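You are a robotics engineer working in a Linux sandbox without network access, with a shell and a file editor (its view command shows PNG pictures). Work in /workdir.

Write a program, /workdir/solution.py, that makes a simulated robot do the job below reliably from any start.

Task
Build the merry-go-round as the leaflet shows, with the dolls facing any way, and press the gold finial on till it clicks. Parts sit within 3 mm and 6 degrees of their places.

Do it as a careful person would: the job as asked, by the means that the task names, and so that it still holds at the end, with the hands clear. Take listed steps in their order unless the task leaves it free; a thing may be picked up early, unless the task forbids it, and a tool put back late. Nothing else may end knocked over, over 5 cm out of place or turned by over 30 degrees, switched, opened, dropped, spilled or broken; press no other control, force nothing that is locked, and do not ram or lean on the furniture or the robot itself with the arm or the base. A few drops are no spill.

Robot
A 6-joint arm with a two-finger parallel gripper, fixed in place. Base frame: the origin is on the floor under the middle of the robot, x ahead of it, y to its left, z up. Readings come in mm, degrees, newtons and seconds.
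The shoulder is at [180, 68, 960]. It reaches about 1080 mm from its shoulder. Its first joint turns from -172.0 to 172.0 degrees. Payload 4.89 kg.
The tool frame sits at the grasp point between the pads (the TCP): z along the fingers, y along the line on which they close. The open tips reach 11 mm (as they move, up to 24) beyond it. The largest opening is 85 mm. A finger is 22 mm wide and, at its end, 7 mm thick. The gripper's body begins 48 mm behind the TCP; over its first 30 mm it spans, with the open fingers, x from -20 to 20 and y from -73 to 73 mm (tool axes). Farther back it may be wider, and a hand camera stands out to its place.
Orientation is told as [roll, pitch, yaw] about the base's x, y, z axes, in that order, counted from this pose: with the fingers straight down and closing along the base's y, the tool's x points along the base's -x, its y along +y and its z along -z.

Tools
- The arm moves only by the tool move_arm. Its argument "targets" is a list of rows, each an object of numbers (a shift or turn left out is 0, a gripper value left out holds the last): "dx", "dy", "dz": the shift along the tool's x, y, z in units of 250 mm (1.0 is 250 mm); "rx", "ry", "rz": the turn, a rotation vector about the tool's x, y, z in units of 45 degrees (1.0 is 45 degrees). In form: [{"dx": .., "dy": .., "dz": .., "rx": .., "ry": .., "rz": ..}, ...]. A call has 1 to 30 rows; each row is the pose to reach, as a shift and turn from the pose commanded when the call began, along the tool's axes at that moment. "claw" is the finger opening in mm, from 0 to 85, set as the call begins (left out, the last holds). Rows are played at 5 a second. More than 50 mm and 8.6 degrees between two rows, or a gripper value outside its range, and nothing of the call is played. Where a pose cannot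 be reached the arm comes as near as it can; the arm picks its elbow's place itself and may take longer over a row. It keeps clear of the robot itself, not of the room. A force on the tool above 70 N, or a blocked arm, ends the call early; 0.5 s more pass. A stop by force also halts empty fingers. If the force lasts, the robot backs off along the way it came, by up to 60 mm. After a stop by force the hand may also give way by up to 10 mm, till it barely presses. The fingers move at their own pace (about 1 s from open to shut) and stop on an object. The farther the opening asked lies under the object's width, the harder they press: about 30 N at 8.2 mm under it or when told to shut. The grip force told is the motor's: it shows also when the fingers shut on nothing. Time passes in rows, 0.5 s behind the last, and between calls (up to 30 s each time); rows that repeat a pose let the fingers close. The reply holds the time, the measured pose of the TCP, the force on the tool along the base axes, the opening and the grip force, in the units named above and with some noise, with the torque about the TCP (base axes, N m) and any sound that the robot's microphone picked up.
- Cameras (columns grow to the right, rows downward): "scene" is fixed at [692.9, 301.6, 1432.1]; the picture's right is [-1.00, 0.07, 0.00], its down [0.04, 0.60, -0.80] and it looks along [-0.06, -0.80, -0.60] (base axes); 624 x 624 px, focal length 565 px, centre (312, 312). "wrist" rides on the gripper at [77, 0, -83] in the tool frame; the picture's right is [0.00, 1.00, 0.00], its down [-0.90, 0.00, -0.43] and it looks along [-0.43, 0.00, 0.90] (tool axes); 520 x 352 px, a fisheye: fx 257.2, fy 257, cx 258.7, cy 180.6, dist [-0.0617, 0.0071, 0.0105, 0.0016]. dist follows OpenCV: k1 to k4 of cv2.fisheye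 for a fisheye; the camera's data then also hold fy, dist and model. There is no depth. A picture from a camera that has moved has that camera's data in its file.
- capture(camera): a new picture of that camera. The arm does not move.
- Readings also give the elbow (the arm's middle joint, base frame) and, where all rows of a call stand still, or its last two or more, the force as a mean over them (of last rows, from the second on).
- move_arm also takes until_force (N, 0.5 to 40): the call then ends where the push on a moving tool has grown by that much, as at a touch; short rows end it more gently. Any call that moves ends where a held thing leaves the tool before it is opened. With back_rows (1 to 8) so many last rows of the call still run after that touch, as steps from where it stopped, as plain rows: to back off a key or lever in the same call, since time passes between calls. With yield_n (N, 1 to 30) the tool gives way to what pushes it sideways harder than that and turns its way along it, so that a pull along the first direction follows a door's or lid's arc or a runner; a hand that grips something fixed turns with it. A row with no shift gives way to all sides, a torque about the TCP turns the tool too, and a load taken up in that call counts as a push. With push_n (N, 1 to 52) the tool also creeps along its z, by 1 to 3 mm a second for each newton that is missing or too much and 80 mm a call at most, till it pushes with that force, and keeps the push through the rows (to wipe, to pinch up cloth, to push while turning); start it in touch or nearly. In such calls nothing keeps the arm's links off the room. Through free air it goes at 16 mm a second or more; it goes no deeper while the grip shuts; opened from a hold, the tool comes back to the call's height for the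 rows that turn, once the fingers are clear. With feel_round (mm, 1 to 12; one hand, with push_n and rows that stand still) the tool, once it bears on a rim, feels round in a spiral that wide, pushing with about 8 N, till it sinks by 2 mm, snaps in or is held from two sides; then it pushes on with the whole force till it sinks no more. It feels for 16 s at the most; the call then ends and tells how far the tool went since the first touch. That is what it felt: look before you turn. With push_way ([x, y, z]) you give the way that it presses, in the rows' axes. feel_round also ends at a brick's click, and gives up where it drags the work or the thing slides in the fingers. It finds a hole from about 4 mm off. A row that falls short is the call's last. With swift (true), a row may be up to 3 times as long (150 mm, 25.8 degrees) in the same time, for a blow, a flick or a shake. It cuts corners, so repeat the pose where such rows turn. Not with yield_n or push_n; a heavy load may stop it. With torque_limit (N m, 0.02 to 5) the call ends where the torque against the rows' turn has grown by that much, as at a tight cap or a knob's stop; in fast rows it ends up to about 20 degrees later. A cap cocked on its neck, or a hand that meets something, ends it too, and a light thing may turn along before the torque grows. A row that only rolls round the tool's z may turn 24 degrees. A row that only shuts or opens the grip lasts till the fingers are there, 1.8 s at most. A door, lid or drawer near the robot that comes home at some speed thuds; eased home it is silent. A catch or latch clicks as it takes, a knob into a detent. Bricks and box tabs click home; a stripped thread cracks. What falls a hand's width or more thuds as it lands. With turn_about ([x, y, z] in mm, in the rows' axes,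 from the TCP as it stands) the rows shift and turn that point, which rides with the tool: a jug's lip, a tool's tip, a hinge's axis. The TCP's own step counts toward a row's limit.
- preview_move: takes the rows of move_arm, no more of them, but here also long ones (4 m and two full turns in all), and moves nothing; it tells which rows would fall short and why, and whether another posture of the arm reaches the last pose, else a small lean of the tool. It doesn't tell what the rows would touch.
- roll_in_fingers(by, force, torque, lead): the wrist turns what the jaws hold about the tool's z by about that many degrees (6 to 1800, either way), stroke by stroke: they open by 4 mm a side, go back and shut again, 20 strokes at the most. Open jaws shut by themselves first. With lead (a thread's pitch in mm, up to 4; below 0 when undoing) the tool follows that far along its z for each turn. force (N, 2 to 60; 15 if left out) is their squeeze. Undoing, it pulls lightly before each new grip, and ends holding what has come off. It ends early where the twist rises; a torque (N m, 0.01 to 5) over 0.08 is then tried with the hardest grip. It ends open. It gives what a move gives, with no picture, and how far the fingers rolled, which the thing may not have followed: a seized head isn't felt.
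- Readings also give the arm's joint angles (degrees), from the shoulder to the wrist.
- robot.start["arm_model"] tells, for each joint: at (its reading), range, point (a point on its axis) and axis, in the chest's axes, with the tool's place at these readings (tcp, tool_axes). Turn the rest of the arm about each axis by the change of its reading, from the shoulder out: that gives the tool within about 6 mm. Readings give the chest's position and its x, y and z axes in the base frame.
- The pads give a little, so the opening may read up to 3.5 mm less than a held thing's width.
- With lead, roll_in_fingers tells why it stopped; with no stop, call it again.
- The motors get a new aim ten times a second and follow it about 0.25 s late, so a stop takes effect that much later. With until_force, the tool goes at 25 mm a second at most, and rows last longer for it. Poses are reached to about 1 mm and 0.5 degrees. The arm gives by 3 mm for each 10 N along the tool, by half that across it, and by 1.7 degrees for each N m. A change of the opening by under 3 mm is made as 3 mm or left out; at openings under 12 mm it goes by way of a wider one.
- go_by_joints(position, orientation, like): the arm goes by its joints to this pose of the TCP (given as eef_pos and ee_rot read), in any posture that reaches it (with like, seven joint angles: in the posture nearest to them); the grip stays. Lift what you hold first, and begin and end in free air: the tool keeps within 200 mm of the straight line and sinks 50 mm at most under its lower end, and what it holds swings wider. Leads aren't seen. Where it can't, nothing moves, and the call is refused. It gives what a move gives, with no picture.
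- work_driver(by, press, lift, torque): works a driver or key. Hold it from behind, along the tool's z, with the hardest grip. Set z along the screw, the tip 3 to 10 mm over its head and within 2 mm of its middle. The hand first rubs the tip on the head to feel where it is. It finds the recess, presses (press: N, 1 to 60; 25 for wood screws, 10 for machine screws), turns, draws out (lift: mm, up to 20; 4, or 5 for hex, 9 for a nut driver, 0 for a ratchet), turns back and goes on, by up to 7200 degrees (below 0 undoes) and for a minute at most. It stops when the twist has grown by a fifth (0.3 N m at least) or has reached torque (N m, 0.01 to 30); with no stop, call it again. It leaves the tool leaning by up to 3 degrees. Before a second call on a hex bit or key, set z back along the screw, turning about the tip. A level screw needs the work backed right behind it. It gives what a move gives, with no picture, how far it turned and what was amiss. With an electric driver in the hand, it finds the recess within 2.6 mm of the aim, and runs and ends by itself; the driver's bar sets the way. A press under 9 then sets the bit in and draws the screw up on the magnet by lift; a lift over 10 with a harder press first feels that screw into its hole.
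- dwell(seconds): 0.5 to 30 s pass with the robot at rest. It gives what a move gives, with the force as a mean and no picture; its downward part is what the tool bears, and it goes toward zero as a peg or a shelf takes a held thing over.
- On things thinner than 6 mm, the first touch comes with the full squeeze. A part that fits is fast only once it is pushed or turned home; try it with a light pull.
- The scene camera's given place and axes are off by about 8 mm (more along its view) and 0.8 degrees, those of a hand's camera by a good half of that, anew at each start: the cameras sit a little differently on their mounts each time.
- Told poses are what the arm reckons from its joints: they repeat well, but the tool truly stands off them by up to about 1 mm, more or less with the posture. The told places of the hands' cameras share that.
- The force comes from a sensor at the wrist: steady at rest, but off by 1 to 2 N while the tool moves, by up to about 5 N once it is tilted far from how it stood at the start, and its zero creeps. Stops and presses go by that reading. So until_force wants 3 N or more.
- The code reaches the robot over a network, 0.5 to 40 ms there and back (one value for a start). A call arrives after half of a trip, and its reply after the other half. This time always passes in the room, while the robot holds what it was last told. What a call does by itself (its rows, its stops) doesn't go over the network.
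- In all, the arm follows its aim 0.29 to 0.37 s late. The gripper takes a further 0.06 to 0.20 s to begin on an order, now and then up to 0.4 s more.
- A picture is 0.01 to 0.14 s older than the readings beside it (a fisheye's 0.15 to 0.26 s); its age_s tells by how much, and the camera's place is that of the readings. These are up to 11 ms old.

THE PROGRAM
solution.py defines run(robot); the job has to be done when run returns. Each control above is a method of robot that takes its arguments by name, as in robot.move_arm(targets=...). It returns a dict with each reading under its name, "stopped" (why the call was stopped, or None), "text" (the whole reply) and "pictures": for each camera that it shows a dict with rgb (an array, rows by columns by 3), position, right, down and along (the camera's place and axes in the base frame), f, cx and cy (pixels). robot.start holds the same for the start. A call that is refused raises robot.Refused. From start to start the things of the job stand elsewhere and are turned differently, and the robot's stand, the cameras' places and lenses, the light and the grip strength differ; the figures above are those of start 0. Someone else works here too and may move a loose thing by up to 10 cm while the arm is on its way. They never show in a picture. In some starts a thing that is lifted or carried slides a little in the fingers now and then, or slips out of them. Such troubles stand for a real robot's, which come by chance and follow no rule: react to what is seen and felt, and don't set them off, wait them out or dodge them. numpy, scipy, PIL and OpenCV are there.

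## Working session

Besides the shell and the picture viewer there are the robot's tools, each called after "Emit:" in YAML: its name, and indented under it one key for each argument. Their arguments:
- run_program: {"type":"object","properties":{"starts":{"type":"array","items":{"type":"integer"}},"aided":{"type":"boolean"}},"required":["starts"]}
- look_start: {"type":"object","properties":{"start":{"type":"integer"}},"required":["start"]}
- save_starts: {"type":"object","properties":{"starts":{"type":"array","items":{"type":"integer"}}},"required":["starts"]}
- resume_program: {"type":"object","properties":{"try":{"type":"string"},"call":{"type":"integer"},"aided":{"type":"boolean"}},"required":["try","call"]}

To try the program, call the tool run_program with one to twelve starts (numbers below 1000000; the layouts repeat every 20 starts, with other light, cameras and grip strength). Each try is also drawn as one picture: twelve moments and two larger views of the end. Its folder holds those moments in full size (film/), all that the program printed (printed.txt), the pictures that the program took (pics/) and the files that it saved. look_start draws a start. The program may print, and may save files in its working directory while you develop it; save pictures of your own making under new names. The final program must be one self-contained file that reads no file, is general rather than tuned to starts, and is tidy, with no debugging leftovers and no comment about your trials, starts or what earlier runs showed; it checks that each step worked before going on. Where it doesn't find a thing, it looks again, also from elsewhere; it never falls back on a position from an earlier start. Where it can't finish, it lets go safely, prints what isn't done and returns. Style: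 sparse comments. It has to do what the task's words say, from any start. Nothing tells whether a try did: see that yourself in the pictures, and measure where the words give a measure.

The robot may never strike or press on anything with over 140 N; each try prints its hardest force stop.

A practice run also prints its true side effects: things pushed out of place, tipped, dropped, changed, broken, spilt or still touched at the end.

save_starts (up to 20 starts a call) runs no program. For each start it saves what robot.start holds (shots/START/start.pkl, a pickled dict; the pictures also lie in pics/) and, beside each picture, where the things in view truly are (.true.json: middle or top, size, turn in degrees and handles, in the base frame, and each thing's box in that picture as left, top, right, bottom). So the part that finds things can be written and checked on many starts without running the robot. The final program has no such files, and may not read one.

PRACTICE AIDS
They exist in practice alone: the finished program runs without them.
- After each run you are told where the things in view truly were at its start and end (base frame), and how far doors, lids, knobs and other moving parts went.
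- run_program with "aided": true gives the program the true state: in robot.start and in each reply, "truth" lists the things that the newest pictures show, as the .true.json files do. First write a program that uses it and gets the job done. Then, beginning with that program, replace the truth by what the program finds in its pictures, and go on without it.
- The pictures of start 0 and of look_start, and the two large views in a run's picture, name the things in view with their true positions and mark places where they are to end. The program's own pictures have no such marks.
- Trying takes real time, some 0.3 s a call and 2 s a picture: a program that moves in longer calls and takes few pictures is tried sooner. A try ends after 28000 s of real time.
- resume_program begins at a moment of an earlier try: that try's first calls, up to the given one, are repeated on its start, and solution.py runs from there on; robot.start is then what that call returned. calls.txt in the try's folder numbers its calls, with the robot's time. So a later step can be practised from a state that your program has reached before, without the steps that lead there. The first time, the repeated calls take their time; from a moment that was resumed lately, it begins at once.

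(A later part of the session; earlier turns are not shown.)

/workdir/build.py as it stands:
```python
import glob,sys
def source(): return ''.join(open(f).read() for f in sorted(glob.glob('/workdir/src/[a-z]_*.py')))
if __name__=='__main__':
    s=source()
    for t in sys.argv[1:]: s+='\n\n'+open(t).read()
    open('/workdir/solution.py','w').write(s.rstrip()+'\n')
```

```bash
cd /workdir; cat src/f_room.py src/g_find.py; cat rec.py dbg.py audit.py; ls runs/014*
```

```text
# ---------------------------------------------------------------- the things round the parts

LEAFLET = np.array([427.0, 306.0])


def leaflet_points(board, x, flat):
    axes = board.axes @ rot(UP * x[2]) @ rot([-x[3], 0, 0])
    return board.world([x[0], x[1], -BOARD_THICK]) + flat[..., :1] * axes[:, 0] + flat[..., 1:] * axes[:, 2]


def find_leaflet(views, board):
    """The leaflet's place along and behind the board, its turn and its tilt."""
    width, height = LEAFLET
    edge = np.array([(a * width, h, 0, s) for h, s in ((0, -1), (height, 1)) for a in np.linspace(-0.47, 0.47, 24)]
                    + [(s * width / 2, a * height, s, 0) for s in (-1, 1) for a in np.linspace(0.04, 0.96, 18)])

    def misfit(x, margin):
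        offsets = np.array([0.3, 0.65, 1.0, -0.3, -0.65, -1.0])[:, None, None] * margin
        points, total = leaflet_points(board, x, edge[:, :2] + offsets * edge[:, 2:]), 0.0
        for view in views:
            uv = view.project(points)
            paper = view.sample(view.colour("paper"), uv)
            total += ((paper[:3] - paper[3:]) * view.shows(uv).all(0)).mean()
        return total

    guesses = [(u, v, yaw, 33) for u in range(-200, 201, 40) for v in range(190, 320, 30) for yaw in range(-24, 25, 12)]
    x = np.array(min(guesses, key=lambda guess: misfit(guess, 35)), float)
    for margin in (24, 10):
        start = x + np.vstack([np.zeros(4), np.diag([4, 4, 1, 1]) * margin / 8])
        x = minimize(misfit, x, (margin,), method="Nelder-Mead", options=dict(initial_simplex=start, xatol=0.5, fatol=1e-3)).x
    return x


def leaflet_posts(board, x):
    flat = np.stack(np.meshgrid(np.linspace(-0.5, 0.5, 22), np.linspace(0.03, 1, 15)), -1).reshape(-1, 2) * LEAFLET
    points = leaflet_points(board, x - [0, 0, 0, 3], flat)
    back = leaflet_points(board, x + [0, 0, 0, 12], flat[-22:])
    back[:, 2] = points[-1, 2]
    return np.array([(px, py, 15.0, pz) for px, py, pz in np.vstack([points, back])])


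def cloth_posts(views, board):
    u, v = np.meshgrid(np.arange(-760.0, 761, 14), np.arange(-300.0, 421, 14))
    points = board.world(np.stack([u, v, 0 * u - 3], -1))
    pink, weight = votes(views, "pink", points)
    patch = ndi.binary_opening((pink > 0.4) & (weight > 0.2) & (board.inset(points) < 0), np.ones((2, 2)))
    depth = 14 * ndi.distance_transform_edt(ndi.binary_fill_holes(patch))
    return np.c_[points[depth > 0][:, :2], np.full((depth > 0).sum(), 10.0), board.z - BOARD_THICK + np.minimum(1.2 * depth[depth > 0], 85)]


def posts_of(part):
    """Upright cylinders (x, y, radius, top) that cover a part."""
    posts = []
    tilt = np.hypot(*part.axis[:2])
    for _, outline in part.shape.pieces:
        radii, heights = np.array(outline, float).T
        levels = np.linspace(heights[0], heights[-1], 2 + int(np.ptp(radii) / 6 + np.ptp(heights) * tilt / 6))
        for low, high in zip(levels, levels[1:]):
            radius = np.interp(np.linspace(low, high, 4), heights, radii).max()
            top = max(part.at(low)[2], part.at(high)[2]) + radius * tilt
            posts.append((*part.at((low + high) / 2)[:2], np.hypot(radius, tilt * (high - low) / 2), top))
    return np.array(posts)


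def rack_posts(poles):
    """The bar that a row of poles stands in."""
    feet = np.array([pole.p for pole in poles])
    middle = feet.mean(0)
    along = np.linalg.svd(feet - middle)[2][0]
    half = np.abs((feet - middle) @ along).max() + 12
    return np.array([(*(middle + s * along)[:2], 18.0, middle[2] + RACK_HEIGHT) for s in np.linspace(-half, half, 13)])


RACK_HEIGHT = 18.0


# ---------------------------------------------------------------- finding parts

KIT = {"plinth": 1, "canopy": 1, "deck": 1, "red tub": 2, "blue tub": 2, "column": 1, "green doll": 2,
       "yellow doll": 2, "finial": 1, "collar": 1, "ring": 1, "pole": 4}
CONVINCING, CERTAIN = 0.4, 0.7


class Ground:
    """What a part can rest on: the table, the board and the flat tops of the big parts."""

    def __init__(self, board, parts=()):
        self.board = board
        self.tops = [(part.p, part.shape.radius, part.at(part.shape.pieces[0][1][-1][1])[2])
                     for part in parts if part.kind in ("plinth", "deck")]

    def level(self, points):
        z = self.board.floor(points)
        for centre, radius, top in self.tops:
            z = np.where(np.linalg.norm(points[..., :2] - centre[:2], axis=-1) < radius, np.maximum(z, top), z)
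        return z

    def settle(self, part):
        skin = part.world(np.vstack(part.shape.skins))
        return replace(part, p=part.p + UP * (self.level(skin) - skin[:, 2]).max())

    def prior(self, part):
        """The pose in which a part of this stance would rest here."""
        middle, size = part.middle, max(part.shape.radius, part.shape.height / 2)
        uneven = np.ptp(self.level(middle + size * np.array([heading(a) for a in range(0, 360, 45)]))) > 1
        if part.stance == "lying":
            axis, slack = unit(part.axis * [1, 1, 0]), 10.0 if uneven or part.kind == "finial" else 2.0
            frame, spread = np.array([axis, np.cross(UP, axis), UP]).T, (10, 10, 1.5, 1, slack, 25)
        elif part.stance == "leaning":
            axis, frame, spread = self.leaning_axis(middle, part.shape.radius), np.eye(3), (10, 10, 1.5, 4, 4, 10)
        else:
            axis, frame, spread = UP, np.eye(3), (10, 10, 0.6, 0.6, 0.6, 10)
        R = swing(part.axis, axis) @ part.R
        likely = replace(part, p=middle - axis * part.shape.height / 2, R=R)
        if part.stance == "upright":
            return replace(likely, p=np.r_[likely.p[:2], self.level(likely.p * [1, 1, 0])]), frame, np.array(spread)
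        height = self.settle(part).middle[2] - middle[2]
        return replace(likely, p=likely.p + UP * height), frame, np.array(spread)

    def leaning_axis(self, middle, radius):
        local = self.board.local(middle)[:2]
        beyond = np.abs(local) - BOARD_HALF
        side = beyond.argmax()
        tilt = np.arctan2(BOARD_THICK, max(beyond[side] - 3, 0) + 0.93 * radius)
        return UP * np.cos(tilt) + self.board.axes[:, side] * np.sign(local[side]) * np.sin(tilt)


def guesses_at(kind, spot, lying, ground):
    shape = SHAPES[kind]

    def guess(axis, stance):
        return ground.settle(Part(kind, spot - axis * shape.height / 2, swing(UP, axis), stance=stance))

    if lying:
        return [guess(heading(a), "lying") for a in np.arange(0, 180 if shape.reversible else 360, 20 if kind == "pole" else 30)]
    inset = ground.board.inset(spot)
    found = []
    if not -shape.radius + 4 < inset < -4:
        found.append(Part(kind, np.r_[spot[:2], ground.level(spot)], np.eye(3), sunk=RACK_HEIGHT * (kind == "pole")))
    if -shape.radius - 8 < inset < 4:
        found.append(guess(ground.leaning_axis(spot, shape.radius), "leaning"))
    return found


def spots_of(kind, lying, views, ground, cells, free):
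    """The places where the views agree best on a part's colour."""
    shape = SHAPES[kind]
    body = shape.pieces[0][1][-1][1]
    heights = [shape.radius] if lying else [0.8 * body] if body < 30 else np.array([0.3, 0.6, 0.95]) * body
    colour = "red" if kind == "canopy" else shape.colour
    cells = cells * [1, 1, 0] + ground.level(cells)[..., None] * UP
    layers = [votes(views, colour, cells + UP * height) for height in heights]
    share = np.float32(np.mean([mean * ramp(weight, 0.05, 0.3) for mean, weight in layers], axis=0))
    step = np.linalg.norm((cells[0, 1] - cells[0, 0])[:2])
    extent = max(shape.radius, shape.height / 2) if lying else shape.radius
    span = np.arange(-int(extent / step) - 3, int(extent / step) + 4) * step
    distance = np.hypot(span, span[:, None])
    disc = ramp(distance, shape.radius + step / 2, shape.radius - step / 2)
    border = (distance > extent + step / 2) * (distance <= span[-1])
    match = cv2.filter2D(share, -1, np.float32(disc / disc.sum() - 0.8 * border / border.sum()))
    if lying:
        match = ndi.gaussian_filter(match, shape.height / 8 / step)
    match *= free
    peaks = np.argwhere((match == ndi.maximum_filter(match, 2 * int(max(shape.radius, 12) / step) + 1)) & (match > 0.1))
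    return [(match[i, j], cells[i, j], lying) for i, j in peaks]


def fit_loose(part, views, ground, others, reaches=(8, 6, 4, 3, 2)):
    if part.shape.radius > 30:
        part = refine(part, views, ground.prior, (20, 14, 8), others)
    if part.shape.marks and part.stance != "lying":
        part = read_turn(part, views)
    part = refine(part, views, ground.prior, reaches, others)
    tilt = 90 - abs(90 - angle_between(part.axis, UP))
    stance = "upright" if tilt < 5 else "leaning" if tilt < 55 and part.stance == "leaning" else "lying"
    if stance != part.stance:
        part = refine(replace(part, stance=stance), views, ground.prior, reaches[-3:], others)
    return part


def showing(views, point, count=4):
    seen = [view for view in views if view.shows(view.project(point[None]))[0]]
    return sorted(seen, key=lambda view: np.linalg.norm(view.p - point))[:count]


def in_sight(view, part, others):
    """Whether a view shows most of a part, near enough to judge by."""
    points = part.world(np.vstack(part.shape.skins))[::3]
    shown = view.shows(view.project(points))
    for other in others:
        if np.linalg.norm(other.middle - view.p) < np.linalg.norm(part.middle - view.p) and other.at(other.shape.height)[2] > part.middle[2]:
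            flat, hulls = outlines(other, view.p)
            for hull, _ in hulls:
                shown &= ~inside(hull, flat(points))
    return shown.mean() > 0.8 and np.linalg.norm(part.middle - view.p) < 420


def overlap(a, b):
    """Whether two parts claim the same room."""
    if min(a.shape.radius, b.shape.radius) < 30 < max(a.shape.radius, b.shape.radius):
        big, small = (a, b) if a.shape.radius > 30 else (b, a)
        return big.kind == "canopy" and apart(big.p, small.middle) < big.shape.radius + 3
    lines = [np.array([part.at(h) for h in np.linspace(0.15, 0.85, 7) * part.shape.height]) for part in (a, b)]
    return np.linalg.norm(lines[0][:, None] - lines[1], axis=-1).min() < 0.75 * (a.shape.radius + b.shape.radius)


def find_parts(wanted, views, board, known, blocked, centre=None, reach=160.0):
    """Finds up to wanted[kind] parts beside the known ones, on the whole table or round a centre."""
    half = BOARD_HALF + 130 if centre is None else np.array([reach, reach])
    u, v = np.meshgrid(np.arange(-half[0], half[0], 3.0), np.arange(-half[1], half[1], 3.0))
    cells = np.stack([u, v, 0 * u], -1) @ board.axes.T + (board.centre if centre is None else centre)
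    green = votes(views, "table", cells * [1, 1, 0] + (board.z - BOARD_THICK) * UP)[0]
    on_table = ndi.gaussian_filter(np.maximum(green, board.inset(cells) > 0), 8) > 0.35
    found = []
    for group in (("plinth", "canopy", "deck"), ("red tub", "blue tub", "collar", "green doll"), ("column", "yellow doll", "finial"), ("ring", "pole")):
        others = list(known) + found
        ground = Ground(board, others if group[0] != "plinth" else ())
        free = on_table.copy()
        for x, y, radius, _ in np.vstack([blocked] + [posts_of(part) for part in others if part.kind not in ("plinth", "deck")]):
            free &= (cells[..., 0] - x) ** 2 + (cells[..., 1] - y) ** 2 > radius ** 2
        fits = []
        for kind in (kind for kind in group if wanted[kind] > 0):
            stances = (False,) if SHAPES[kind].radius > 1.2 * SHAPES[kind].height else (False, True)
            spots = [spot for lying in stances for spot in spots_of(kind, lying, views, ground, cells, free)]
            tries = 0
            for _, spot, lying in sorted(spots, key=lambda entry: -entry[0]):
                sure = [fit for fit in fits if fit.score > CERTAIN]
                if tries > 9 + wanted[kind] or sum(fit.kind == kind for fit in sure) >= wanted[kind]:
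                    break
                if not any(apart(fit.middle, spot) < max(fit.shape.radius + 5, 14) for fit in sure):
                    near, tries = showing(views, spot + 10 * UP), tries + 1
                    rough = [refine(guess, near[:2], ground.prior, (9, 5), others) for guess in guesses_at(kind, spot, lying, ground)]
                    rough = sorted(rough, key=lambda fit: -fit.score)[:2]
                    fine = [fit_loose(guess, near, ground, others) for guess in rough]
                    fits += sorted(fine, key=lambda fit: -fit.score)[:1]
        for fit in sorted(fits, key=lambda fit: -fit.score):
            missing = wanted[fit.kind] > sum(part.kind == fit.kind for part in found)
            if missing and fit.score > CONVINCING and not any(overlap(fit, part) for part in list(known) + found):
                found.append(fit)
    return found
import pickle as _pickle, traceback as _tb, time as _time, re as _re
np.set_printoptions(precision=2, suppress=True, linewidth=200)
_LOG = []
_OUT = open("trace.txt", "w")
def say(*a):
    print(*[round(float(x), 2) if isinstance(x, (float, np.floating)) else x for x in a], file=_OUT, flush=True)
class _Rec:
    def __init__(s, robot):
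        s._r = robot; s.Refused = robot.Refused; s.start = robot.start; s.n = 0; s.truth = robot.start.get("truth")
        _LOG.append(("start", {}, s._pack(robot.start)))
    def _pack(s, r):
        r = dict(r)
        r["pictures"] = {k: dict(v, rgb=cv2.imencode(".png", np.asarray(v["rgb"]))[1]) for k, v in (r.get("pictures") or {}).items()}
        return r
    def __getattr__(s, name):
        def call(**k):
            s.n += 1
            try: r = getattr(s._r, name)(**k)
            except s.Refused as e:
                _LOG.append((name, k, str(e))); say(f"  #{s.n} {name} REFUSED", e); raise
            _LOG.append((name, k, s._pack(r)))
            if r.get("truth") is not None: s.truth = r["truth"]
            if name == "capture": say(f"  #{s.n} capture")
            else:
                extra = [l for l in r["text"].split("\n") if l.split(":")[0] not in ("time","eef_pos","ee_rot","contact_force","torque","finger_gap","gripper_force","joint angles","elbow","chest position","chest axes","joints allow a turn about the tool's z of","truth","mean force") and not l.startswith("stopped")]
                say(f"  #{s.n} t{r['time']} n{len(k.get('targets', []))}", {a: b for a, b in k.items() if a != "targets"} or "", r["eef_pos"], r["ee_rot"], "F", r["contact_force"], "g", r["finger_gap"], r["gripper_force"], (r["stopped"] or "").replace("the force on the tool changed by as much as was asked; the commanded pose now lies on the row's line, as far along as the tool got","TOUCH"), "MF%s" % r["mean force"] if "mean force" in r else "", extra or "", "")
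            return r
        return call
_run = run
def run(robot):
    r = _Rec(robot)
    try: _run(r)
    except Exception:
        say(_tb.format_exc()); print(_tb.format_exc()[-600:])
    finally:
        _pickle.dump(_LOG, open("replies.pkl", "wb"))
def hb(h):
    return f"foot{h.p.round(1)} lean{np.degrees(np.arctan2(h.axis[0], -h.axis[2])):.1f} s{h.score:.2f}"
_NAMES = {'bearing ring':'ring','round deck':'deck','striped centre column':'column','yellow peg doll':'yellow doll','green peg doll':'green doll','canopy pole':'pole','striped canopy':'canopy','gold finial':'finial','blue collar':'collar','merry-go-round plinth':'plinth'}
def true_of(cell, kind):
    return [(o['centre'], o['yaw'], o.get('tilt')) for o in getattr(cell.robot, 'truth', None) or [] if _NAMES.get(o['name'], o['name']) == kind]
def true_held(cell, view):
    mid = cell.held.carried(*view.tool).middle
    t = sorted(true_of(cell, cell.held.kind), key=lambda o: np.linalg.norm(o[0] - mid))
    return (str((view.tool[1].T @ (t[0][0] - mid)).round(1)), t[0][2]) if t else None
"""audit.py NNN [starts..]: what truly happened in aided tries"""
import sys,pickle,glob,re,numpy as np
from scipy.spatial.transform import Rotation as Ro
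np.set_printoptions(precision=1,suppress=True,linewidth=200)
def audit(run):
    L=pickle.load(open(run+'/replies.pkl','rb')); tr=open(run+'/trace.txt').read()
    print('==',run[5:],'t',[r['time'] for _,_,r in L if isinstance(r,dict) and 'time' in r][-1],'calls',len(L),'pics',tr.count('capture'),'misses',[int(m) for m in re.findall(r'misses (\d+)\n(?!  #.*\n(?:  #.*\n)*  lined)',tr) if m!='0'],'SLID',tr.count('SLID'),open(run+'/printed.txt').read().strip()[-300:].replace('\n',' | '))
    objs=[]; tool=None; grip=0; gap=85; maxf=(0,0)
    for n,(nm,k,r) in enumerate(L):
        if not isinstance(r,dict): continue
        if 'eef_pos' in r:
            tool=(np.array(r['eef_pos']),Ro.from_euler('xyz',r['ee_rot'],degrees=True).as_matrix()@np.diag([-1.,1,-1])); grip=r['gripper_force']; gap=r['finger_gap']
            maxf=max(maxf,(round(np.linalg.norm(r['contact_force'])),n))
        T=r.get('truth') or []; used=set()
        pairs=sorted((min(np.linalg.norm(o['p']-t['centre']),np.linalg.norm(tool[1]@o['loc']+tool[0]-t['centre']) if o['held'] else 1e9),i,j) for i,o in enumerate(objs) for j,t in enumerate(T) if o['name']==t['name'])
        match={}
        for d,i,j in pairs:
            full=sum(o['name']==T[j]['name'] for o in objs)>={'canopy pole':4}.get(T[j]['name'],2 if 'tub' in T[j]['name'] or 'doll' in T[j]['name'] else 1)
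            if i not in used and j not in match and (d<25 or full): match[j]=i; used.add(i)
        for j,t in enumerate(T):
            p=np.array(t['centre'],float); loc=tool[1].T@(p-tool[0]); held=grip>8 and gap>4 and np.linalg.norm(loc)<48 and abs(loc[1])<4
            if j not in match: objs.append(dict(name=t['name'],p=p,loc=loc,held=held,n=n,tilt=t['tilt'],yaw=t['yaw'])); continue
            o=objs[match[j]]; d=np.linalg.norm(p-o['p'])
            if o['held'] and held:
                if np.linalg.norm(loc-o['loc'])>2.6: print(f'   #{o["n"]}-{n} slid',t['name'],o['loc'],'->',loc,'tilt',o['tilt'],t['tilt'],'down',-tool[1][2])
                else: loc=0.7*o['loc']+0.3*loc
            elif o['held']:
                e=np.linalg.norm(tool[1]@o['loc']+tool[0]-p)
                if e>8 and n-o['n']==1: print(f'   #{o["n"]}-{n} left hand',t['name'],o['p'],'->',p,'tilt',t['tilt'],'gap',gap)
            elif not held and (d>3 or abs(t['tilt']-o['tilt'])>5) and (n-o['n']==1 or d<150): print(f'   #{o["n"]}-{n} moved',t['name'],o['p'],'->',p,'tilt',o['tilt'],t['tilt'],'tcp dist',round(np.linalg.norm(loc)))
            o.update(p=p,loc=loc,held=held,n=n,tilt=t['tilt'],yaw=t['yaw'])
    Z={'bearing ring':(770,0),'round deck':(790,0),'striped centre column':(834,0),'red tub':(795,56),'blue tub':(795,56),'yellow peg doll':(817,56),'green peg doll':(817,56),'canopy pole':(820,76),'striped canopy':(880,0),'blue collar':(910,0),'gold finial':(933,0)}
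    c=[o for o in objs if o['name']=='round deck'][0]
    bad=[(o['name'],o['p'],o['tilt'],o['n']) for o in objs if o['name'] in Z and (abs(o['p'][2]-Z[o['name']][0])>1.5 or abs(np.linalg.norm((o['p']-c['p'])[:2])-Z[o['name']][1])>2.5 or 4<o['tilt']<176)]
    yw={o['name'][-6:]:round((o['yaw']+135+per/2)%per-per/2) for o in objs for nme,per in (('round deck',90),('striped canopy',60),('striped centre column',60)) if o['name']==nme}
    print('   end:',len([o for o in objs if o['name'] in Z]),'parts; off:',bad if len(bad)<4 else len(bad),yw,'maxF',maxf)
for run in sorted(glob.glob(f'runs/{sys.argv[1]}_start*'),key=lambda r:int(r.split('start')[1])):
    if len(sys.argv)<3 or run.split('start')[1] in sys.argv[2:]: audit(run)
runs/014_start22:
calls.txt
film
film.png
pics
printed.txt
replies.pkl
solution.py
trace.txt

runs/014_start23:
calls.txt
film
film.png
pics
printed.txt
replies.pkl
solution.py
trace.txt

runs/014_start26:
film
film.png
pics
printed.txt
replies.pkl
solution.py
trace.txt

runs/014_start29:
calls.txt
film
film.png
pics
printed.txt
replies.pkl
solution.py
trace.txt

runs/014_start32:
calls.txt
film
film.png
pics
printed.txt
replies.pkl
solution.py
trace.txt

runs/014_start34:
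calls.txt
film
film.png
pics
printed.txt
replies.pkl
solution.py
trace.txt

runs/014_start36:
calls.txt
film
film.png
pics
printed.txt
replies.pkl
solution.py
trace.txt

runs/014_start37:
calls.txt
film
film.png
pics
printed.txt
replies.pkl
solution.py
trace.txt
```

```bash
cd /workdir; ./py audit.py 014 2>&1 | cut -c1-260; cat runs/014_start26/trace.txt; cat replay.py; cat ed.py; cat dev.py
```

```text
== 014_start22 t 852.8 calls 493 pics 85 misses [1, 1, 1] SLID 1 The merry-go-round is built.
   #308-309 left hand canopy pole [ 757. -262.  790.] -> [ 757. -262.  790.] tilt 0 gap 9.9
   #397-398 moved canopy pole [ 571. -545.  820.] -> [ 570. -545.  823.] tilt 0 2 tcp dist 154
   #398-399 moved canopy pole [ 570. -545.  823.] -> [ 571. -545.  820.] tilt 2 0 tcp dist 155
   end: 16 parts; off: [] {'d deck': 0, 'column': 0, 'canopy': 0} maxF (14, 485)
== 014_start23 t 837.6 calls 463 pics 82 misses [1, 1, 1] SLID 0 The merry-go-round is built.
   #291-292 left hand canopy pole [ 757. -120.  790.] -> [ 757. -120.  790.] tilt 0 gap 10.0
   end: 16 parts; off: [] {'d deck': 1, 'column': 14, 'canopy': 1} maxF (11, 455)
== 014_start26 t 0.0 calls 1 pics 0 misses [] SLID 0 Stopped: there is no free way to the next pose. | The hand could not draw back: there is no free way to the next pose. | Not done: ring, deck, column, red tub, red tub, blue tub, blue tub, yellow doll, yello
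   end: 16 parts; off: 16 {'d deck': 0, 'column': -26, 'canopy': 0} maxF (0, 0)
== 014_start29 t 999.8 calls 572 pics 113 misses [1, 1] SLID 0  tool; the commanded pose is now the measured one | green doll: a move was stopped in row 8: the held thing left the tool; the commanded pose is now the measured one | pole: a move was stopped in r
   #124-125 left hand red tub [ 580. -241.  831.] -> [ 582. -242.  759.] tilt 0 gap 28.9
   #304-305 left hand green peg doll [ 266. -741.  848.] -> [ 386. -524.  759.] tilt 93 gap 13.3
   #369-370 left hand canopy pole [ 760. -194.  866.] -> [ 673. -311.  753.] tilt 90 gap 0.0
   #466-467 moved canopy pole [ 606. -509.  820.] -> [ 605. -509.  823.] tilt 0 2 tcp dist 171
   #468-469 moved canopy pole [ 605. -509.  823.] -> [ 607. -509.  820.] tilt 2 0 tcp dist 174
   end: 16 parts; off: [] {'d deck': 0, 'column': 0, 'canopy': 1} maxF (14, 564)
== 014_start32 t 3319.9 calls 1676 pics 596 misses [5, 3, 1, 1] SLID 1 was felt to go home, but is not clearly seen there. | yellow doll: the hand cannot get at it | yellow doll: the hand cannot get at it | yellow doll: the hand cannot get at it | yellow doll:
   #359-360 moved yellow peg doll [ 533. -434.  817.] -> [ 536. -435.  816.] tilt 0 2 tcp dist 57
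   #359-360 moved green peg doll [ 454. -435.  817.] -> [ 457. -433.  818.] tilt 0 2 tcp dist 124
   #406-407 moved canopy pole [ 494. -550.  820.] -> [ 494. -549.  823.] tilt 0 2 tcp dist 154
   #407-408 moved canopy pole [ 494. -549.  823.] -> [ 494. -550.  820.] tilt 2 0 tcp dist 155
   #432-433 moved canopy pole [ 571. -475.  820.] -> [ 570. -474.  823.] tilt 0 2 tcp dist 156
   #433-434 moved canopy pole [ 570. -474.  823.] -> [ 571. -474.  820.] tilt 2 0 tcp dist 158
   end: 16 parts; off: [('striped canopy', array([ 356., -617.,  773.]), 0, 1675)] {'d deck': 0, 'column': -30, 'canopy': 26} maxF (4, 1319)
== 014_start34 t 901.4 calls 534 pics 90 misses [3, 1, 1] SLID 0 pole: a move was stopped in row 7: the held thing left the tool; the commanded pose is now the measured one | The merry-go-round is built.
   #129-130 slid red tub [ 5.5 -1.6 22.6] -> [ 7.1  0.7 22.9] tilt 0 1 down [ 0.2 -0.   1. ]
   #150-151 left hand canopy pole [ 965. -258.  790.] -> [ 965. -258.  790.] tilt 0 gap 10.1
   #389-390 left hand canopy pole [ 932. -227.  865.] -> [ 774. -371.  753.] tilt 90 gap 0.0
   #417-418 moved canopy pole [ 673. -585.  820.] -> [ 674. -584.  823.] tilt 0 2 tcp dist 154
   #418-419 moved canopy pole [ 674. -584.  823.] -> [ 674. -585.  820.] tilt 2 0 tcp dist 156
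   end: 16 parts; off: [] {'d deck': 0, 'column': -30, 'canopy': 1} maxF (14, 526)
== 014_start36 t 901.9 calls 531 pics 87 misses [1, 5, 3, 4] SLID 0 pole: a move was stopped in row 5: the held thing left the tool; the commanded pose is now the measured one | The merry-go-round is built.
   #385-386 left hand canopy pole [ 820. -184.  918.] -> [ 713. -221.  753.] tilt 90 gap 0.0
   #405-406 moved canopy pole [ 571. -404.  820.] -> [ 570. -403.  823.] tilt 0 2 tcp dist 171
   #406-407 moved canopy pole [ 570. -403.  823.] -> [ 571. -403.  820.] tilt 2 0 tcp dist 172
   end: 16 parts; off: [] {'d deck': 0, 'column': -29, 'canopy': 0} maxF (14, 522)
== 014_start37 t 1021.6 calls 614 pics 92 misses [1, 1, 8, 1, 8] SLID 1 canopy: it does not go home | The merry-go-round is built.
   #82-83 slid striped centre column [-2.5  0.1  5.4] -> [-6.6 -0.3  6.4] tilt 0 9 down [-0.8  0.   0.5]
   #357-358 moved canopy pole [ 635. -620.  820.] -> [ 636. -619.  823.] tilt 0 2 tcp dist 152
   #358-359 moved canopy pole [ 636. -619.  823.] -> [ 636. -621.  820.] tilt 2 0 tcp dist 154
   #382-383 moved canopy pole [ 712. -545.  820.] -> [ 711. -545.  823.] tilt 0 2 tcp dist 153
   #383-384 moved canopy pole [ 711. -545.  823.] -> [ 713. -545.  820.] tilt 2 0 tcp dist 155
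   #405-406 slid striped canopy [-2.1  0.2 36.6] -> [-1.6 -0.  41.6] tilt 0 0 down [0. 0. 1.]
   #463-464 moved bearing ring [ 636. -545.  770.] -> [ 643. -543.  771.] tilt 0 1 tcp dist 152
   #463-464 moved round deck [ 636. -545.  790.] -> [ 643. -543.  791.] tilt 0 1 tcp dist 132
   #463-464 moved striped centre column [ 636. -545.  834.] -> [ 643. -541.  836.] tilt 0 1 tcp dist 87
   #463-464 moved red tub [ 676. -506.  795.] -> [ 680. -500.  795.] tilt 0 1 tcp dist 139
   #463-464 moved yellow peg doll [ 676. -506.  817.] -> [ 680. -500.  817.] tilt 0 1 tcp dist 119
   #463-464 moved canopy pole [ 712. -546.  820.] -> [ 719. -537.  821.] tilt 0 1 tcp dist 127
   #463-464 moved blue tub [ 596. -506.  795.] -> [ 601. -506.  795.] tilt 0 1 tcp dist 138
   #463-464 moved green peg doll [ 675. -584.  817.] -> [ 685. -578.  819.] tilt 0 1 tcp dist 119
   #463-464 moved canopy pole [ 636. -621.  820.] -> [ 648. -618.  823.] tilt 0 1 tcp dist 128
   #463-464 moved red tub [ 596. -585.  795.] -> [ 606. -585.  797.] tilt 0 1 tcp dist 139
   #463-464 moved yellow peg doll [ 596. -585.  817.] -> [ 605. -585.  819.] tilt 0 1 tcp dist 120
   #463-464 moved canopy pole [ 636. -469.  820.] -> [ 638. -466.  820.] tilt 0 1 tcp dist 126
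   #463-464 moved blue tub [ 675. -585.  795.] -> [ 685. -579.  797.] tilt 0 1 tcp dist 139
   #463-464 moved green peg doll [ 596. -506.  817.] -> [ 600. -506.  817.] tilt 0 1 tcp dist 118
   #463-464 moved canopy pole [ 560. -545.  820.] -> [ 567. -545.  821.] tilt 0 4 tcp dist 127
   #464-465 moved canopy pole [ 648. -618.  823.] -> [ 648. -619.  820.] tilt 1 0 tcp dist 128
   end: 16 parts; off: [] {'d deck': 4, 'column': 4, 'canopy': 4} maxF (19, 606)
"""replay.py RUN [tails..] : runs the current source on a try's recorded replies (then dry: moves succeed, pictures blank)."""
import sys,pickle,build,os
import numpy as np, cv2
from scipy.spatial.transform import Rotation as Ro
np.set_printoptions(precision=2,suppress=True,linewidth=200)
class End(BaseException): pass
def unpack(r):
    r=dict(r); r['pictures']={k:dict(v,rgb=cv2.imdecode(v['rgb'],1)) for k,v in (r.get('pictures') or {}).items()}; return r
class Replay:
    class Refused(Exception): pass
    def __init__(s,run,upto=None,warn=True):
        s.log=pickle.load(open(f'/workdir/runs/{run}/replies.pkl','rb')); s.start=unpack(s.log[0][2]); s.n=0; s.upto=upto or len(s.log)-1; s.truth=s.start.get('truth'); s.warn=warn
    def __getattr__(s,name):
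        def call(**k):
            s.n+=1
            if s.n>s.upto: raise End('end of record at %d %s'%(s.n,name))
            nm,kk,r=s.log[s.n]
            if nm!=name: raise End(f'diverged at {s.n}: {name} vs {nm}')
            if name=='move_arm' and s.warn:
                a,b=k['targets'][-1],kk['targets'][-1]; d=max(abs(a[x]-b[x]) for x in a)
                if d>0.02: print('  (call',s.n,'differs by',round(d,3),')')
            if isinstance(r,str): raise s.Refused(r)
            if r.get('truth'): s.truth=r['truth']
            return unpack(r)
        return call
def load(*tails,quiet=False):
    g={'__name__':'sol'}
    g['say']=(lambda *a:None) if quiet else (lambda *a:print(*[round(float(x),2) if isinstance(x,(float,np.floating)) else x for x in a]))
    src=build.source()+''.join('\n\n'+open(t).read() for t in tails)
    open('/tmp/sol.py','w').write(src); exec(compile(src,'/tmp/sol.py','exec'),g); return g
def frames(e):
    tb=e.__traceback__; out={}
    while tb: out[tb.tb_frame.f_code.co_name]=tb.tb_frame.f_locals; tb=tb.tb_next
    return out
def upto(run,n=None,*tails,quiet=True):
    g=load(*tails,quiet=quiet); r=Replay(run,n,not quiet)
    try: g['run'](r)
    except BaseException as e:
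        print('ended:',repr(e)); return g,frames(e),r
    return g,{},r
if __name__=='__main__':
    g=load(*sys.argv[2:])
    try: g['run'](Replay(sys.argv[1]))
    except End as e: print(e)
def sub(f,a,b,n=1):
    p='/workdir/src/'+f+'.py'; s=open(p).read()
    assert s.count(a)==n,(f,s.count(a),a[:80])
    open(p,'w').write(s.replace(a,b))
import build,pickle,json,glob,time
exec(compile(build.source(),'main','exec'))
np.set_printoptions(precision=2,suppress=True,linewidth=200)
STARTS=(0,1,3,4,8,11,12,14,16,18)
def truth(s): return json.load(open(f'shots/{s%20}/pics/000_scene.true.json'))['things']
def true_board(s):
    p=[o for o in truth(s) if o['name']=='canopy pole'][0]['centre']; return Board([p[0]-262,p[1]-283.3,748,-135])
def tool_of(r): return np.array(r['eef_pos'],float),Rotation.from_euler('xyz',r['ee_rot'],degrees=True).as_matrix()@DOWNWARD
def save(path,im): cv2.imwrite(path,np.clip(im,0,255).astype(np.uint8)[...,::-1])
_L={}
def log(s):
    if s not in _L: _L[s]=pickle.load(open(f'runs/005_start{s}/log.pkl','rb'))
    return _L[s]
def grid(ims,cols):
    h=max(i.shape[0] for i in ims);w=max(i.shape[1] for i in ims)
    ims=[np.pad(i,((0,h-i.shape[0]),(0,w-i.shape[1]),(0,0))) for i in ims]; ims+=[ims[0]*0]*(-len(ims)%cols)
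    return np.vstack([np.hstack(ims[i:i+cols]) for i in range(0,len(ims),cols)])
def views_of(s,n=None,mount=np.zeros(6)): return [View(l['pic'],mount,tool_of(l['r']),l['r']['finger_gap']) for l in log(s)[:n]]
def scene_of(s): return View(pickle.load(open(f'shots/{s}/start.pkl','rb'))['pictures']['scene'])
CAL=pickle.load(open('cal.pkl','rb'))
def calviews(s):
    m,x=CAL[s]; b=Board(x); vs=views_of(s,None,m); g=np.full(3,110.)
    for v in vs: v.balance(b,g); g=v.grey
    return vs,b
NAMES={'bearing ring':'ring','round deck':'deck','striped centre column':'column','yellow peg doll':'yellow doll','green peg doll':'green doll','canopy pole':'pole','striped canopy':'canopy','gold finial':'finial','blue collar':'collar'}
def true_parts(s):
    out=[]
    for o in truth(s):
        k=NAMES.get(o['name'],o['name']); R=rot(UP*o['yaw'])
        out.append((Part(k,np.array(o['centre'])-UP*SHAPES[k].height/2,R),o['tilt']))
    return out
def draw(v,parts,scale=4,box=None,size=None):
    if box is None:
        uv=v.project(np.vstack([p.world(np.vstack(p.shape.skins)) for p in parts])); box=np.r_[uv.min(0)-8,uv.max(0)+8]
    x0,y0,x1,y1=np.clip(np.round(box),0,[v.rgb.shape[1],v.rgb.shape[0]]*2).astype(int)
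    if size: scale=size/max(x1-x0,y1-y0)
    im=cv2.resize(v.rgb[y0:y1,x0:x1],None,fx=scale,fy=scale,interpolation=cv2.INTER_CUBIC).clip(0,255).astype(np.uint8)
    for p in parts:
        for c,pts,uv,n in contour_points(v,p,3):
            for a in (uv-[x0,y0]+.5)*scale-.5: cv2.circle(im,tuple(np.round(a*16).astype(int).clip(-30000,30000).tolist()),20,(255,0,255) if c else (0,255,255),-1,cv2.LINE_AA,4)
    return im
def sees(v,p,maxd=330):
    uv=v.project(p.middle[None]); return v.shows(uv)[0] and np.linalg.norm(p.middle-v.p)<maxd
import replay as _rp
def runviews(run,mount,board):
    """{call number: View} of a recorded try"""
    L=pickle.load(open(f'/workdir/runs/{run}/replies.pkl','rb')); st=_rp.unpack(L[0][2]); w=View(st['pictures']['wrist']); p,R=tool_of(st)
    cam=(R.T@(w.told_p-p),R.T@w.told_R); out={}; gap=85; g=np.full(3,110.)
    for n,(nm,k,r) in enumerate(L):
        if isinstance(r,str) or n==0: continue
        if nm!='capture': gap=r['finger_gap']; continue
        pic=_rp.unpack(r)['pictures'].get('wrist')
        if pic is None: continue
        t=View(pic); R=t.told_R@cam[1].T; v=View(pic,np.array(mount),(t.told_p-R@cam[0],R),gap); v.balance(board,g); g=v.grey; v.truth=r.get('truth'); out[n]=v
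    return out
def runcal(run):
    import re
    t=open(f'/workdir/runs/{run}/trace.txt').read(); f=lambda s:np.array(s.split(),float)
    m=f(re.findall(r'^mount \[(.*?)\]',t,re.M)[-1]); bx=re.findall(r'^board \[(.*?)\] felt ([\d.]+)',t,re.M)[-1]; x=f(bx[0]); x[2]=float(bx[1]); b=Board(x)
    return runviews(run,m,b),b
def heldset(runs):
    out=[]
    for run in runs:
        for d in pickle.load(open(f'runs/{run}/held.pkl','rb')):
            pic=dict(d['pic'],rgb=cv2.imdecode(d['pic']['rgb'],1)); v=View(pic,d['mount'],d['tool'],d['gap']); v.grey=d['grey']
            d['view']=v; d['held']=Part(d['kind'],d['p'],d['R']); out.append(d)
    return out
```

```bash
cd /workdir; grep -v '^  #' runs/014_start32/trace.txt | grep -v "stock\|lined\|^held" | cut -c1-200 | head -150
```

```text
calibration 730 0.23 [ 463.92 -441.    747.98 -134.99]
board [ 463.92 -441.01  747.94 -134.99] felt 747.94
mount [-1.81 -5.71  2.87 -0.04  0.05  0.4 ]
plinth [ 495.64 -472.9   747.94] missing {}
===== Seat(kind='ring', foot=18, entry=178.0, drop=0.0, radius=0.0, angle=0.0) 18
pick ring upright [ 134.72 -630.55  748.78] s 0.73 cost 28.87 foot[11.9 -0.  23.2] lean-40.0 s0.73
toy plinth [ 495.6  -473.17  748.2 ] turn 0.0 s 0.83 moved 0.27 | true [([670.0, -282.0, 764.0], 122.0, 0)]
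  sunk [-0.07 -0.32 19.16] misses 0
toy plinth [ 495.76 -473.32  748.2 ] turn 0.0 s 0.81 moved 0.22 | true [([670.0, -282.0, 764.0], 122.0, 0)]
sits ring 0.0 s 0.76 off [-0.89 -0.99  2.61] tilt 2.91 turn 
===== Seat(kind='deck', foot=26, entry=178.0, drop=0.0, radius=0.0, angle=0.0) 45
pick deck upright [ 670.71 -282.09  747.53] s 0.82 cost 8.07 foot[-24.8  -0.   34.1] lean50.0 s0.82
  sunk [ -0.2   -0.11 165.48] misses 0
  sunk [ -0.16   0.19 165.63] misses 1
  sunk [  0.35  -0.36 164.7 ] misses 2
  sunk [ -0.28  -0.43 165.29] misses 3
  sunk [  0.46   0.63 165.96] misses 4
  sunk [ 0.82 -0.77 25.56] misses 5
toy deck [ 496.28 -473.27  773.91] turn -134.38 s 0.66 moved 0.53 | true [([495.0, -474.0, 790.0], 135.0, 0)]
sits deck 0.0 s 0.67 off [ 0.3  -0.1  -0.06] tilt 0.76 turn 0.01
===== Seat(kind='column', foot=58, entry=178.0, drop=0.0, radius=0.0, angle=0.0) 97
pick column lying [   9.8  -689.12  753.51] s 0.87 cost 27.07 foot[-34.7  -0.   30.6] lean64.0 s0.87
toy deck [ 496.28 -473.27  773.94] turn -134.38 s 0.0 moved 0.0 | true [([495.0, -474.0, 790.0], 135.0, 0)]
  sunk [ -0.24   0.38 165.36] misses 0
  sunk [  0.31  -0.52 165.36] misses 1
  sunk [  0.14  -0.06 165.24] misses 2
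  sunk [-0.76 -0.56 57.84] misses 3
toy deck [ 495.94 -473.48  773.9 ] turn -134.72 s 0.71 moved 0.4 | true [([495.0, -474.0, 790.0], 135.0, 0)]
sits column 0.0 s 0.7 off [ 1.61  0.84 -0.11] tilt 6.35 turn 0.6
toy deck [ 496.1  -473.05  773.21] turn -134.65 s 0.63 moved 0.46 | true [([495.0, -474.0, 790.0], 135.0, 0)]
sits column 0.0 s 0.71 off [-0.44 -0.31  0.39] tilt 0.03 turn 1.0
===== Seat(kind='red tub', foot=36, entry=42, drop=0, radius=56.0, angle=0) 144
pick red tub upright [ 547.38 -184.29  747.76] s 0.81 cost 7.08 foot[-2.  -0.  31.3] lean-0.0 s0.81
toy deck [ 495.7  -473.59  773.22] turn -134.55 s 0.81 moved 0.67 | true [([495.0, -474.0, 790.0], 135.0, 0)]
  sunk [ 0.27  0.71 35.12] misses 0
toy deck [ 496.2  -472.82  773.74] turn -134.37 s 0.81 moved 0.92 | true [([495.0, -474.0, 790.0], 135.0, 0)]
sits red tub 0 s 0.79 off [ 0.52 -0.07 -1.76] tilt 4.36 turn 
===== Seat(kind='red tub', foot=36, entry=42, drop=0, radius=56.0, angle=180) 168
pick red tub leaning [666.43 -29.09 745.32] s 0.68 cost 9.1 foot[-2.  -0.  31.3] lean-0.0 s0.68
toy deck [ 495.65 -473.3   773.37] turn -134.51 s 0.66 moved 0.73 | true [([495.0, -474.0, 790.0], 135.0, 0)]
  sunk [-0.66  0.77 35.38] misses 0
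toy deck [ 496.55 -472.53  773.88] turn -134.55 s 0.79 moved 1.19 | true [([495.0, -474.0, 790.0], 135.0, 0)]
sits red tub 180 s 0.8 off [-0.43 -0.16 -1.54] tilt 2.39 turn 
===== Seat(kind='blue tub', foot=36, entry=42, drop=0, radius=56.0, angle=90) 192
pick blue tub upright [ 491.74 -257.64  747.82] s 0.79 cost 8.45 foot[-2.   0.  31.3] lean-0.0 s0.79
toy deck [ 495.42 -473.46  773.55] turn -134.49 s 0.82 moved 1.46 | true [([495.0, -474.0, 790.0], 135.0, 0)]
  sunk [ 0.3  -0.11 35.76] misses 0
toy deck [ 496.17 -472.81  773.94] turn -134.88 s 0.78 moved 0.99 | true [([495.0, -474.0, 790.0], 135.0, 0)]
sits blue tub 90 s 0.8 off [ 0.22 -0.33 -1.53] tilt 3.58 turn 
===== Seat(kind='blue tub', foot=36, entry=42, drop=0, radius=56.0, angle=270) 216
pick blue tub upright [ 598.06 -151.34  747.85] s 0.83 cost 7.25 foot[-2.   0.  31.3] lean-0.0 s0.83
toy deck [ 495.3  -473.25  773.6 ] turn -134.53 s 0.84 moved 0.98 | true [([495.0, -474.0, 790.0], 135.0, 0)]
  sunk [-0.42 -0.21 35.84] misses 0
toy deck [ 496.11 -472.63  773.79] turn -134.29 s 0.86 moved 1.02 | true [([495.0, -474.0, 790.0], 135.0, 0)]
sits blue tub 270 s 0.78 off [-0.53 -0.39 -1.22] tilt 2.53 turn 
===== Seat(kind='yellow doll', foot=41, entry=58, drop=5.5, radius=56.0, angle=0) 240
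pick yellow doll upright [ 454.63 -348.23  747.99] s 0.56 cost 7.59 foot[-2.   0.  36.9] lean-0.0 s0.56
toy deck [ 495.75 -473.35  773.42] turn -134.76 s 0.87 moved 0.8 | true [([495.0, -474.0, 790.0], 135.0, 0)]
  sunk [ 0.24 -0.21 47.11] misses 0
toy deck [ 496.08 -472.8   773.66] turn -134.26 s 0.89 moved 0.64 | true [([495.0, -474.0, 790.0], 135.0, 0)]
sits yellow doll 0 s 0.52 off [ 0.67  0.46 -0.17] tilt 1.39 turn 
===== Seat(kind='yellow doll', foot=41, entry=58, drop=5.5, radius=56.0, angle=180) 264
pick yellow doll upright [ 188.53 -553.94  747.94] s 0.71 cost 9.46 foot[-2.   0.  36.9] lean-0.0 s0.71
toy deck [ 496.33 -473.04  773.6 ] turn -134.45 s 0.82 moved 0.35 | true [([495.0, -474.0, 790.0], 135.0, 0)]
  sunk [ 0.14 -0.67 46.66] misses 0
toy deck [ 496.31 -472.25  773.85] turn -134.51 s 0.85 moved 0.8 | true [([495.0, -474.0, 790.0], 135.0, 0)]
sits yellow doll 180 s 0.47 off [ 0.57 -1.33  0.15] tilt 1.07 turn 
===== Seat(kind='green doll', foot=41, entry=58, drop=5.5, radius=56.0, angle=90) 288
pick green doll upright [ 328.61 -438.06  747.89] s 0.6 cost 7.27 foot[-2.   0.  36.9] lean-0.0 s0.60
toy deck [ 496.24 -473.19  773.24] turn -134.6 s 0.86 moved 0.94 | true [([495.0, -474.0, 790.0], 135.0, 0)]
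  sunk [-0.12 -0.01 46.19] misses 0
toy deck [ 496.02 -472.71  773.72] turn -134.54 s 0.88 moved 0.53 | true [([495.0, -474.0, 790.0], 135.0, 0)]
sits green doll 90 s 0.67 off [ 0.1  -0.32 -0.02] tilt 1.36 turn 
===== Seat(kind='green doll', foot=41, entry=58, drop=5.5, radius=56.0, angle=270) 312
pick green doll upright [ 198.99 -642.12  747.87] s 0.82 cost 9.81 foot[-2.   0.  36.9] lean-0.0 s0.82
toy deck [ 496.22 -473.16  773.65] turn -134.54 s 0.74 moved 0.5 | true [([495.0, -474.0, 790.0], 135.0, 0)]
  sunk [ 0.71  0.46 46.4 ] misses 0
toy deck [ 495.85 -472.37  773.82] turn -134.94 s 0.82 moved 0.87 | true [([495.0, -474.0, 790.0], 135.0, 0)]
sits green doll 270 s 0.68 off [ 0.41  0.41 -0.03] tilt 0.67 turn 
===== Seat(kind='pole', foot=30, entry=42, drop=0, radius=76.0, angle=135) 336
pick pole upright [ 725.85 -158.38  747.94] s 0.8 cost 10.37 foot[14.9  0.  59.5] lean-15.0 s0.80
toy deck [ 495.57 -473.14  773.68] turn -134.77 s 0.86 moved 0.82 | true [([495.0, -474.0, 790.0], 135.0, 0)]
  sunk [-0.06  1.1  38.02] misses 0
  sunk [ 0.62 -0.28 28.11] misses 1
toy deck [ 496.26 -472.33  773.83] turn -134.79 s 0.84 moved 1.07 | true [([495.0, -474.0, 790.0], 135.0, 0)]
sits pole 135 s 0.74 off [-0.26 -0.52  0.24] tilt 0.53 turn 
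===== Seat(kind='pole', foot=30, entry=42, drop=0, radius=76.0, angle=45) 366
pick pole upright [ 756.56 -189.47  747.97] s 0.68 cost 10.02 foot[-14.9   0.   59.5] lean15.0 s0.68
toy deck [ 495.67 -473.39  773.45] turn -135.45 s 0.82 moved 1.22 | true [([495.0, -474.0, 790.0], 135.0, 0)]
  sunk [ 0.17  0.16 28.11] misses 0
toy deck [ 495.76 -472.51  773.97] turn -135.22 s 0.85 moved 0.88 | true [([495.0, -473.0, 790.0], 135.0, 0)]
sits pole 45 s 0.59 off [-0.34 -0.65  0.21] tilt 0.68 turn 
===== Seat(kind='pole', foot=30, entry=42, drop=0, radius=76.0, angle=225) 388
pick pole upright [ 789.08 -221.78  747.96] s 0.7 cost 8.9 foot[14.9  0.  59.5] lean-15.0 s0.70
toy deck [ 495.57 -472.58  773.72] turn -135.26 s 0.64 moved 0.2 | true [([495.0, -473.0, 790.0], 135.0, 0)]
  sunk [-0.16  0.58 37.72] misses 0
  sunk [ 0.04  0.58 27.92] misses 1
toy deck [ 495.52 -472.4   773.73] turn -135.39 s 0.74 moved 0.19 | true [([495.0, -474.0, 790.0], 135.0, 0)]
sits pole 225 s 0.74 off [ 0.17 -0.67  0.28] tilt 0.3 turn 
===== Seat(kind='pole', foot=30, entry=42, drop=0, radius=76.0, angle=315) 413
pick pole upright [ 820.92 -253.53  747.96] s 0.74 cost 7.09 foot[-14.9  -0.   59.5] lean15.0 s0.74
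SLID
toy deck [ 495.33 -473.77  773.81] turn -134.43 s 0.82 moved 1.39 | true [([495.0, -474.0, 790.0], 135.0, 0)]
toy deck [ 494.89 -473.81  773.41] turn -135.07 s 0.83 moved 0.44 | true [([495.0, -474.0, 790.0], 135.0, 0)]
  sunk [ 0.54  0.02 26.06] misses 0
toy deck [ 496.   -473.18  774.14] turn -135.24 s 0.86 moved 1.28 | true [([495.0, -474.0, 790.0], 135.0, 0)]
sits pole 315 s 0.46 off [-0.76 -1.42  0.15] tilt 1.03 turn 
toy deck [ 496.17 -473.11  773.28] turn -135.03 s 0.79 moved 0.18 | true [([495.0, -474.0, 790.0], 135.0, 0)]
sits deck 0.0 s 0.79 off [-0.07 -0.   -0.82] tilt 0.2 turn 43.94
sits column 0.0 s 0.64 off [-0.41 -0.45 -0.51] tilt 0.29 turn 0.5
sits red tub 0 s 0.43 off [ 1.08 -0.12  0.05] tilt 2.2 turn 
sits red tub 180 s 0.45 off [ 0.32 -0.54 -0.85] tilt 0.82 turn 
sits blue tub 90 s 0.69 off [ 0.46 -0.05 -1.26] tilt 2.16 turn 
sits blue tub 270 s 0.63 off [ 0.69  0.34 -0.05] tilt 1.02 turn 
sits yellow doll 0 s 0.54 off [ 1.41  1.53 -0.33] tilt 3.95 turn 
sits yellow doll 180 s 0.61 off [ 1.86 -1.4  -0.21] tilt 6.3 turn 
sits green doll 90 s 0.75 off [-0.07 -0.05 -0.56] tilt 0.79 turn 
sits green doll 270 s 0.71 off [ 0.51  0.06 -0.81] tilt 2.27 turn 
sits pole 135 s 0.71 off [ 0.21 -0.02 -0.08] tilt 0.74 turn 
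sits pole 45 s 0.71 off [-0.2  -0.76 -1.04] tilt 0.6 turn 
sits pole 225 s 0.55 off [-0.35  0.19 -0.71] tilt 0.55 turn 
sits pole 315 s 0.71 off [-0.12 -0.09 -0.54] tilt 0.41 turn 
   found yellow doll lying [ 367.37 -212.55  750.42] 0.44
===== Seat(kind='yellow doll', foot=41, entry=58, drop=5.5, radius=56.0, angle=180) 502
   found yellow doll lying [ 381.66 -204.13  750.62] 0.48
TROUBLE yellow doll it could not be taken
===== Seat(kind='yellow doll', foot=41, entry=58, drop=5.5, radius=56.0, angle=180) 994
TROUBLE yellow doll it could not be taken
toy deck [ 496.3  -473.11  773.4 ] turn -134.99 s 0.81 moved 0.14 | true [([495.0, -474.0, 790.0], 135.0, 0)]
sits deck 0.0 s 0.81 off [-0.05 -0.09 -0.69] tilt 0.28 turn 43.93
sits column 0.0 s 0.72 off [0.14 0.   0.5 ] tilt 0.17 turn 0.0
sits red tub 0 s 0.49 off [ 0.51  0.5  -1.11] tilt 6.29 turn 
sits red tub 180 s 0.29 off [ 0.18 -0.17 -0.09] tilt 2.78 turn 
sits blue tub 90 s 0.74 off [ 0.05  0.23 -1.61] tilt 2.5 turn 
sits blue tub 270 s 0.65 off [ 0.51 -0.02  0.6 ] tilt 2.95 turn 
sits yellow doll 0 s 0.54 off [ 1.95 -0.82 -0.16] tilt 4.43 turn 
sits green doll 90 s 0.71 off [-0.76  0.43 -0.61] tilt 3.44 turn 
sits green doll 270 s 0.72 off [ 0.36  1.29 -1.08] tilt 4.38 turn 
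sits pole 135 s 0.73 off [ 0.08 -0.48 -0.37] tilt 0.23 turn 
sits pole 45 s 0.61 off [-0.29 -0.48 -1.04] tilt 0.17 turn 
sits pole 225 s 0.64 off [ 0.07  0.07 -0.43] tilt 0.56 turn 
sits pole 315 s 0.65 off [-0.17  0.06 -0.53] tilt 0.74 turn 
===== Seat(kind='yellow doll', foot=41, entry=58, drop=5.5, radius=56.0, angle=180) 1564
   found yellow doll lying [  46.99 -520.24  750.84] 0.42
TROUBLE yellow doll the hand cannot get at it
===== Seat(kind='yellow doll', foot=41, entry=58, drop=5.5, radius=56.0, angle=180) 1674
TROUBLE yellow doll the hand cannot get at it
===== Seat(kind='yellow doll', foot=41, entry=58, drop=5.5, radius=56.0, angle=180) 1674
TROUBLE yellow doll the hand cannot get at it
===== Seat(kind='yellow doll', foot=41, entry=58, drop=5.5, radius=56.0, angle=180) 1674
```

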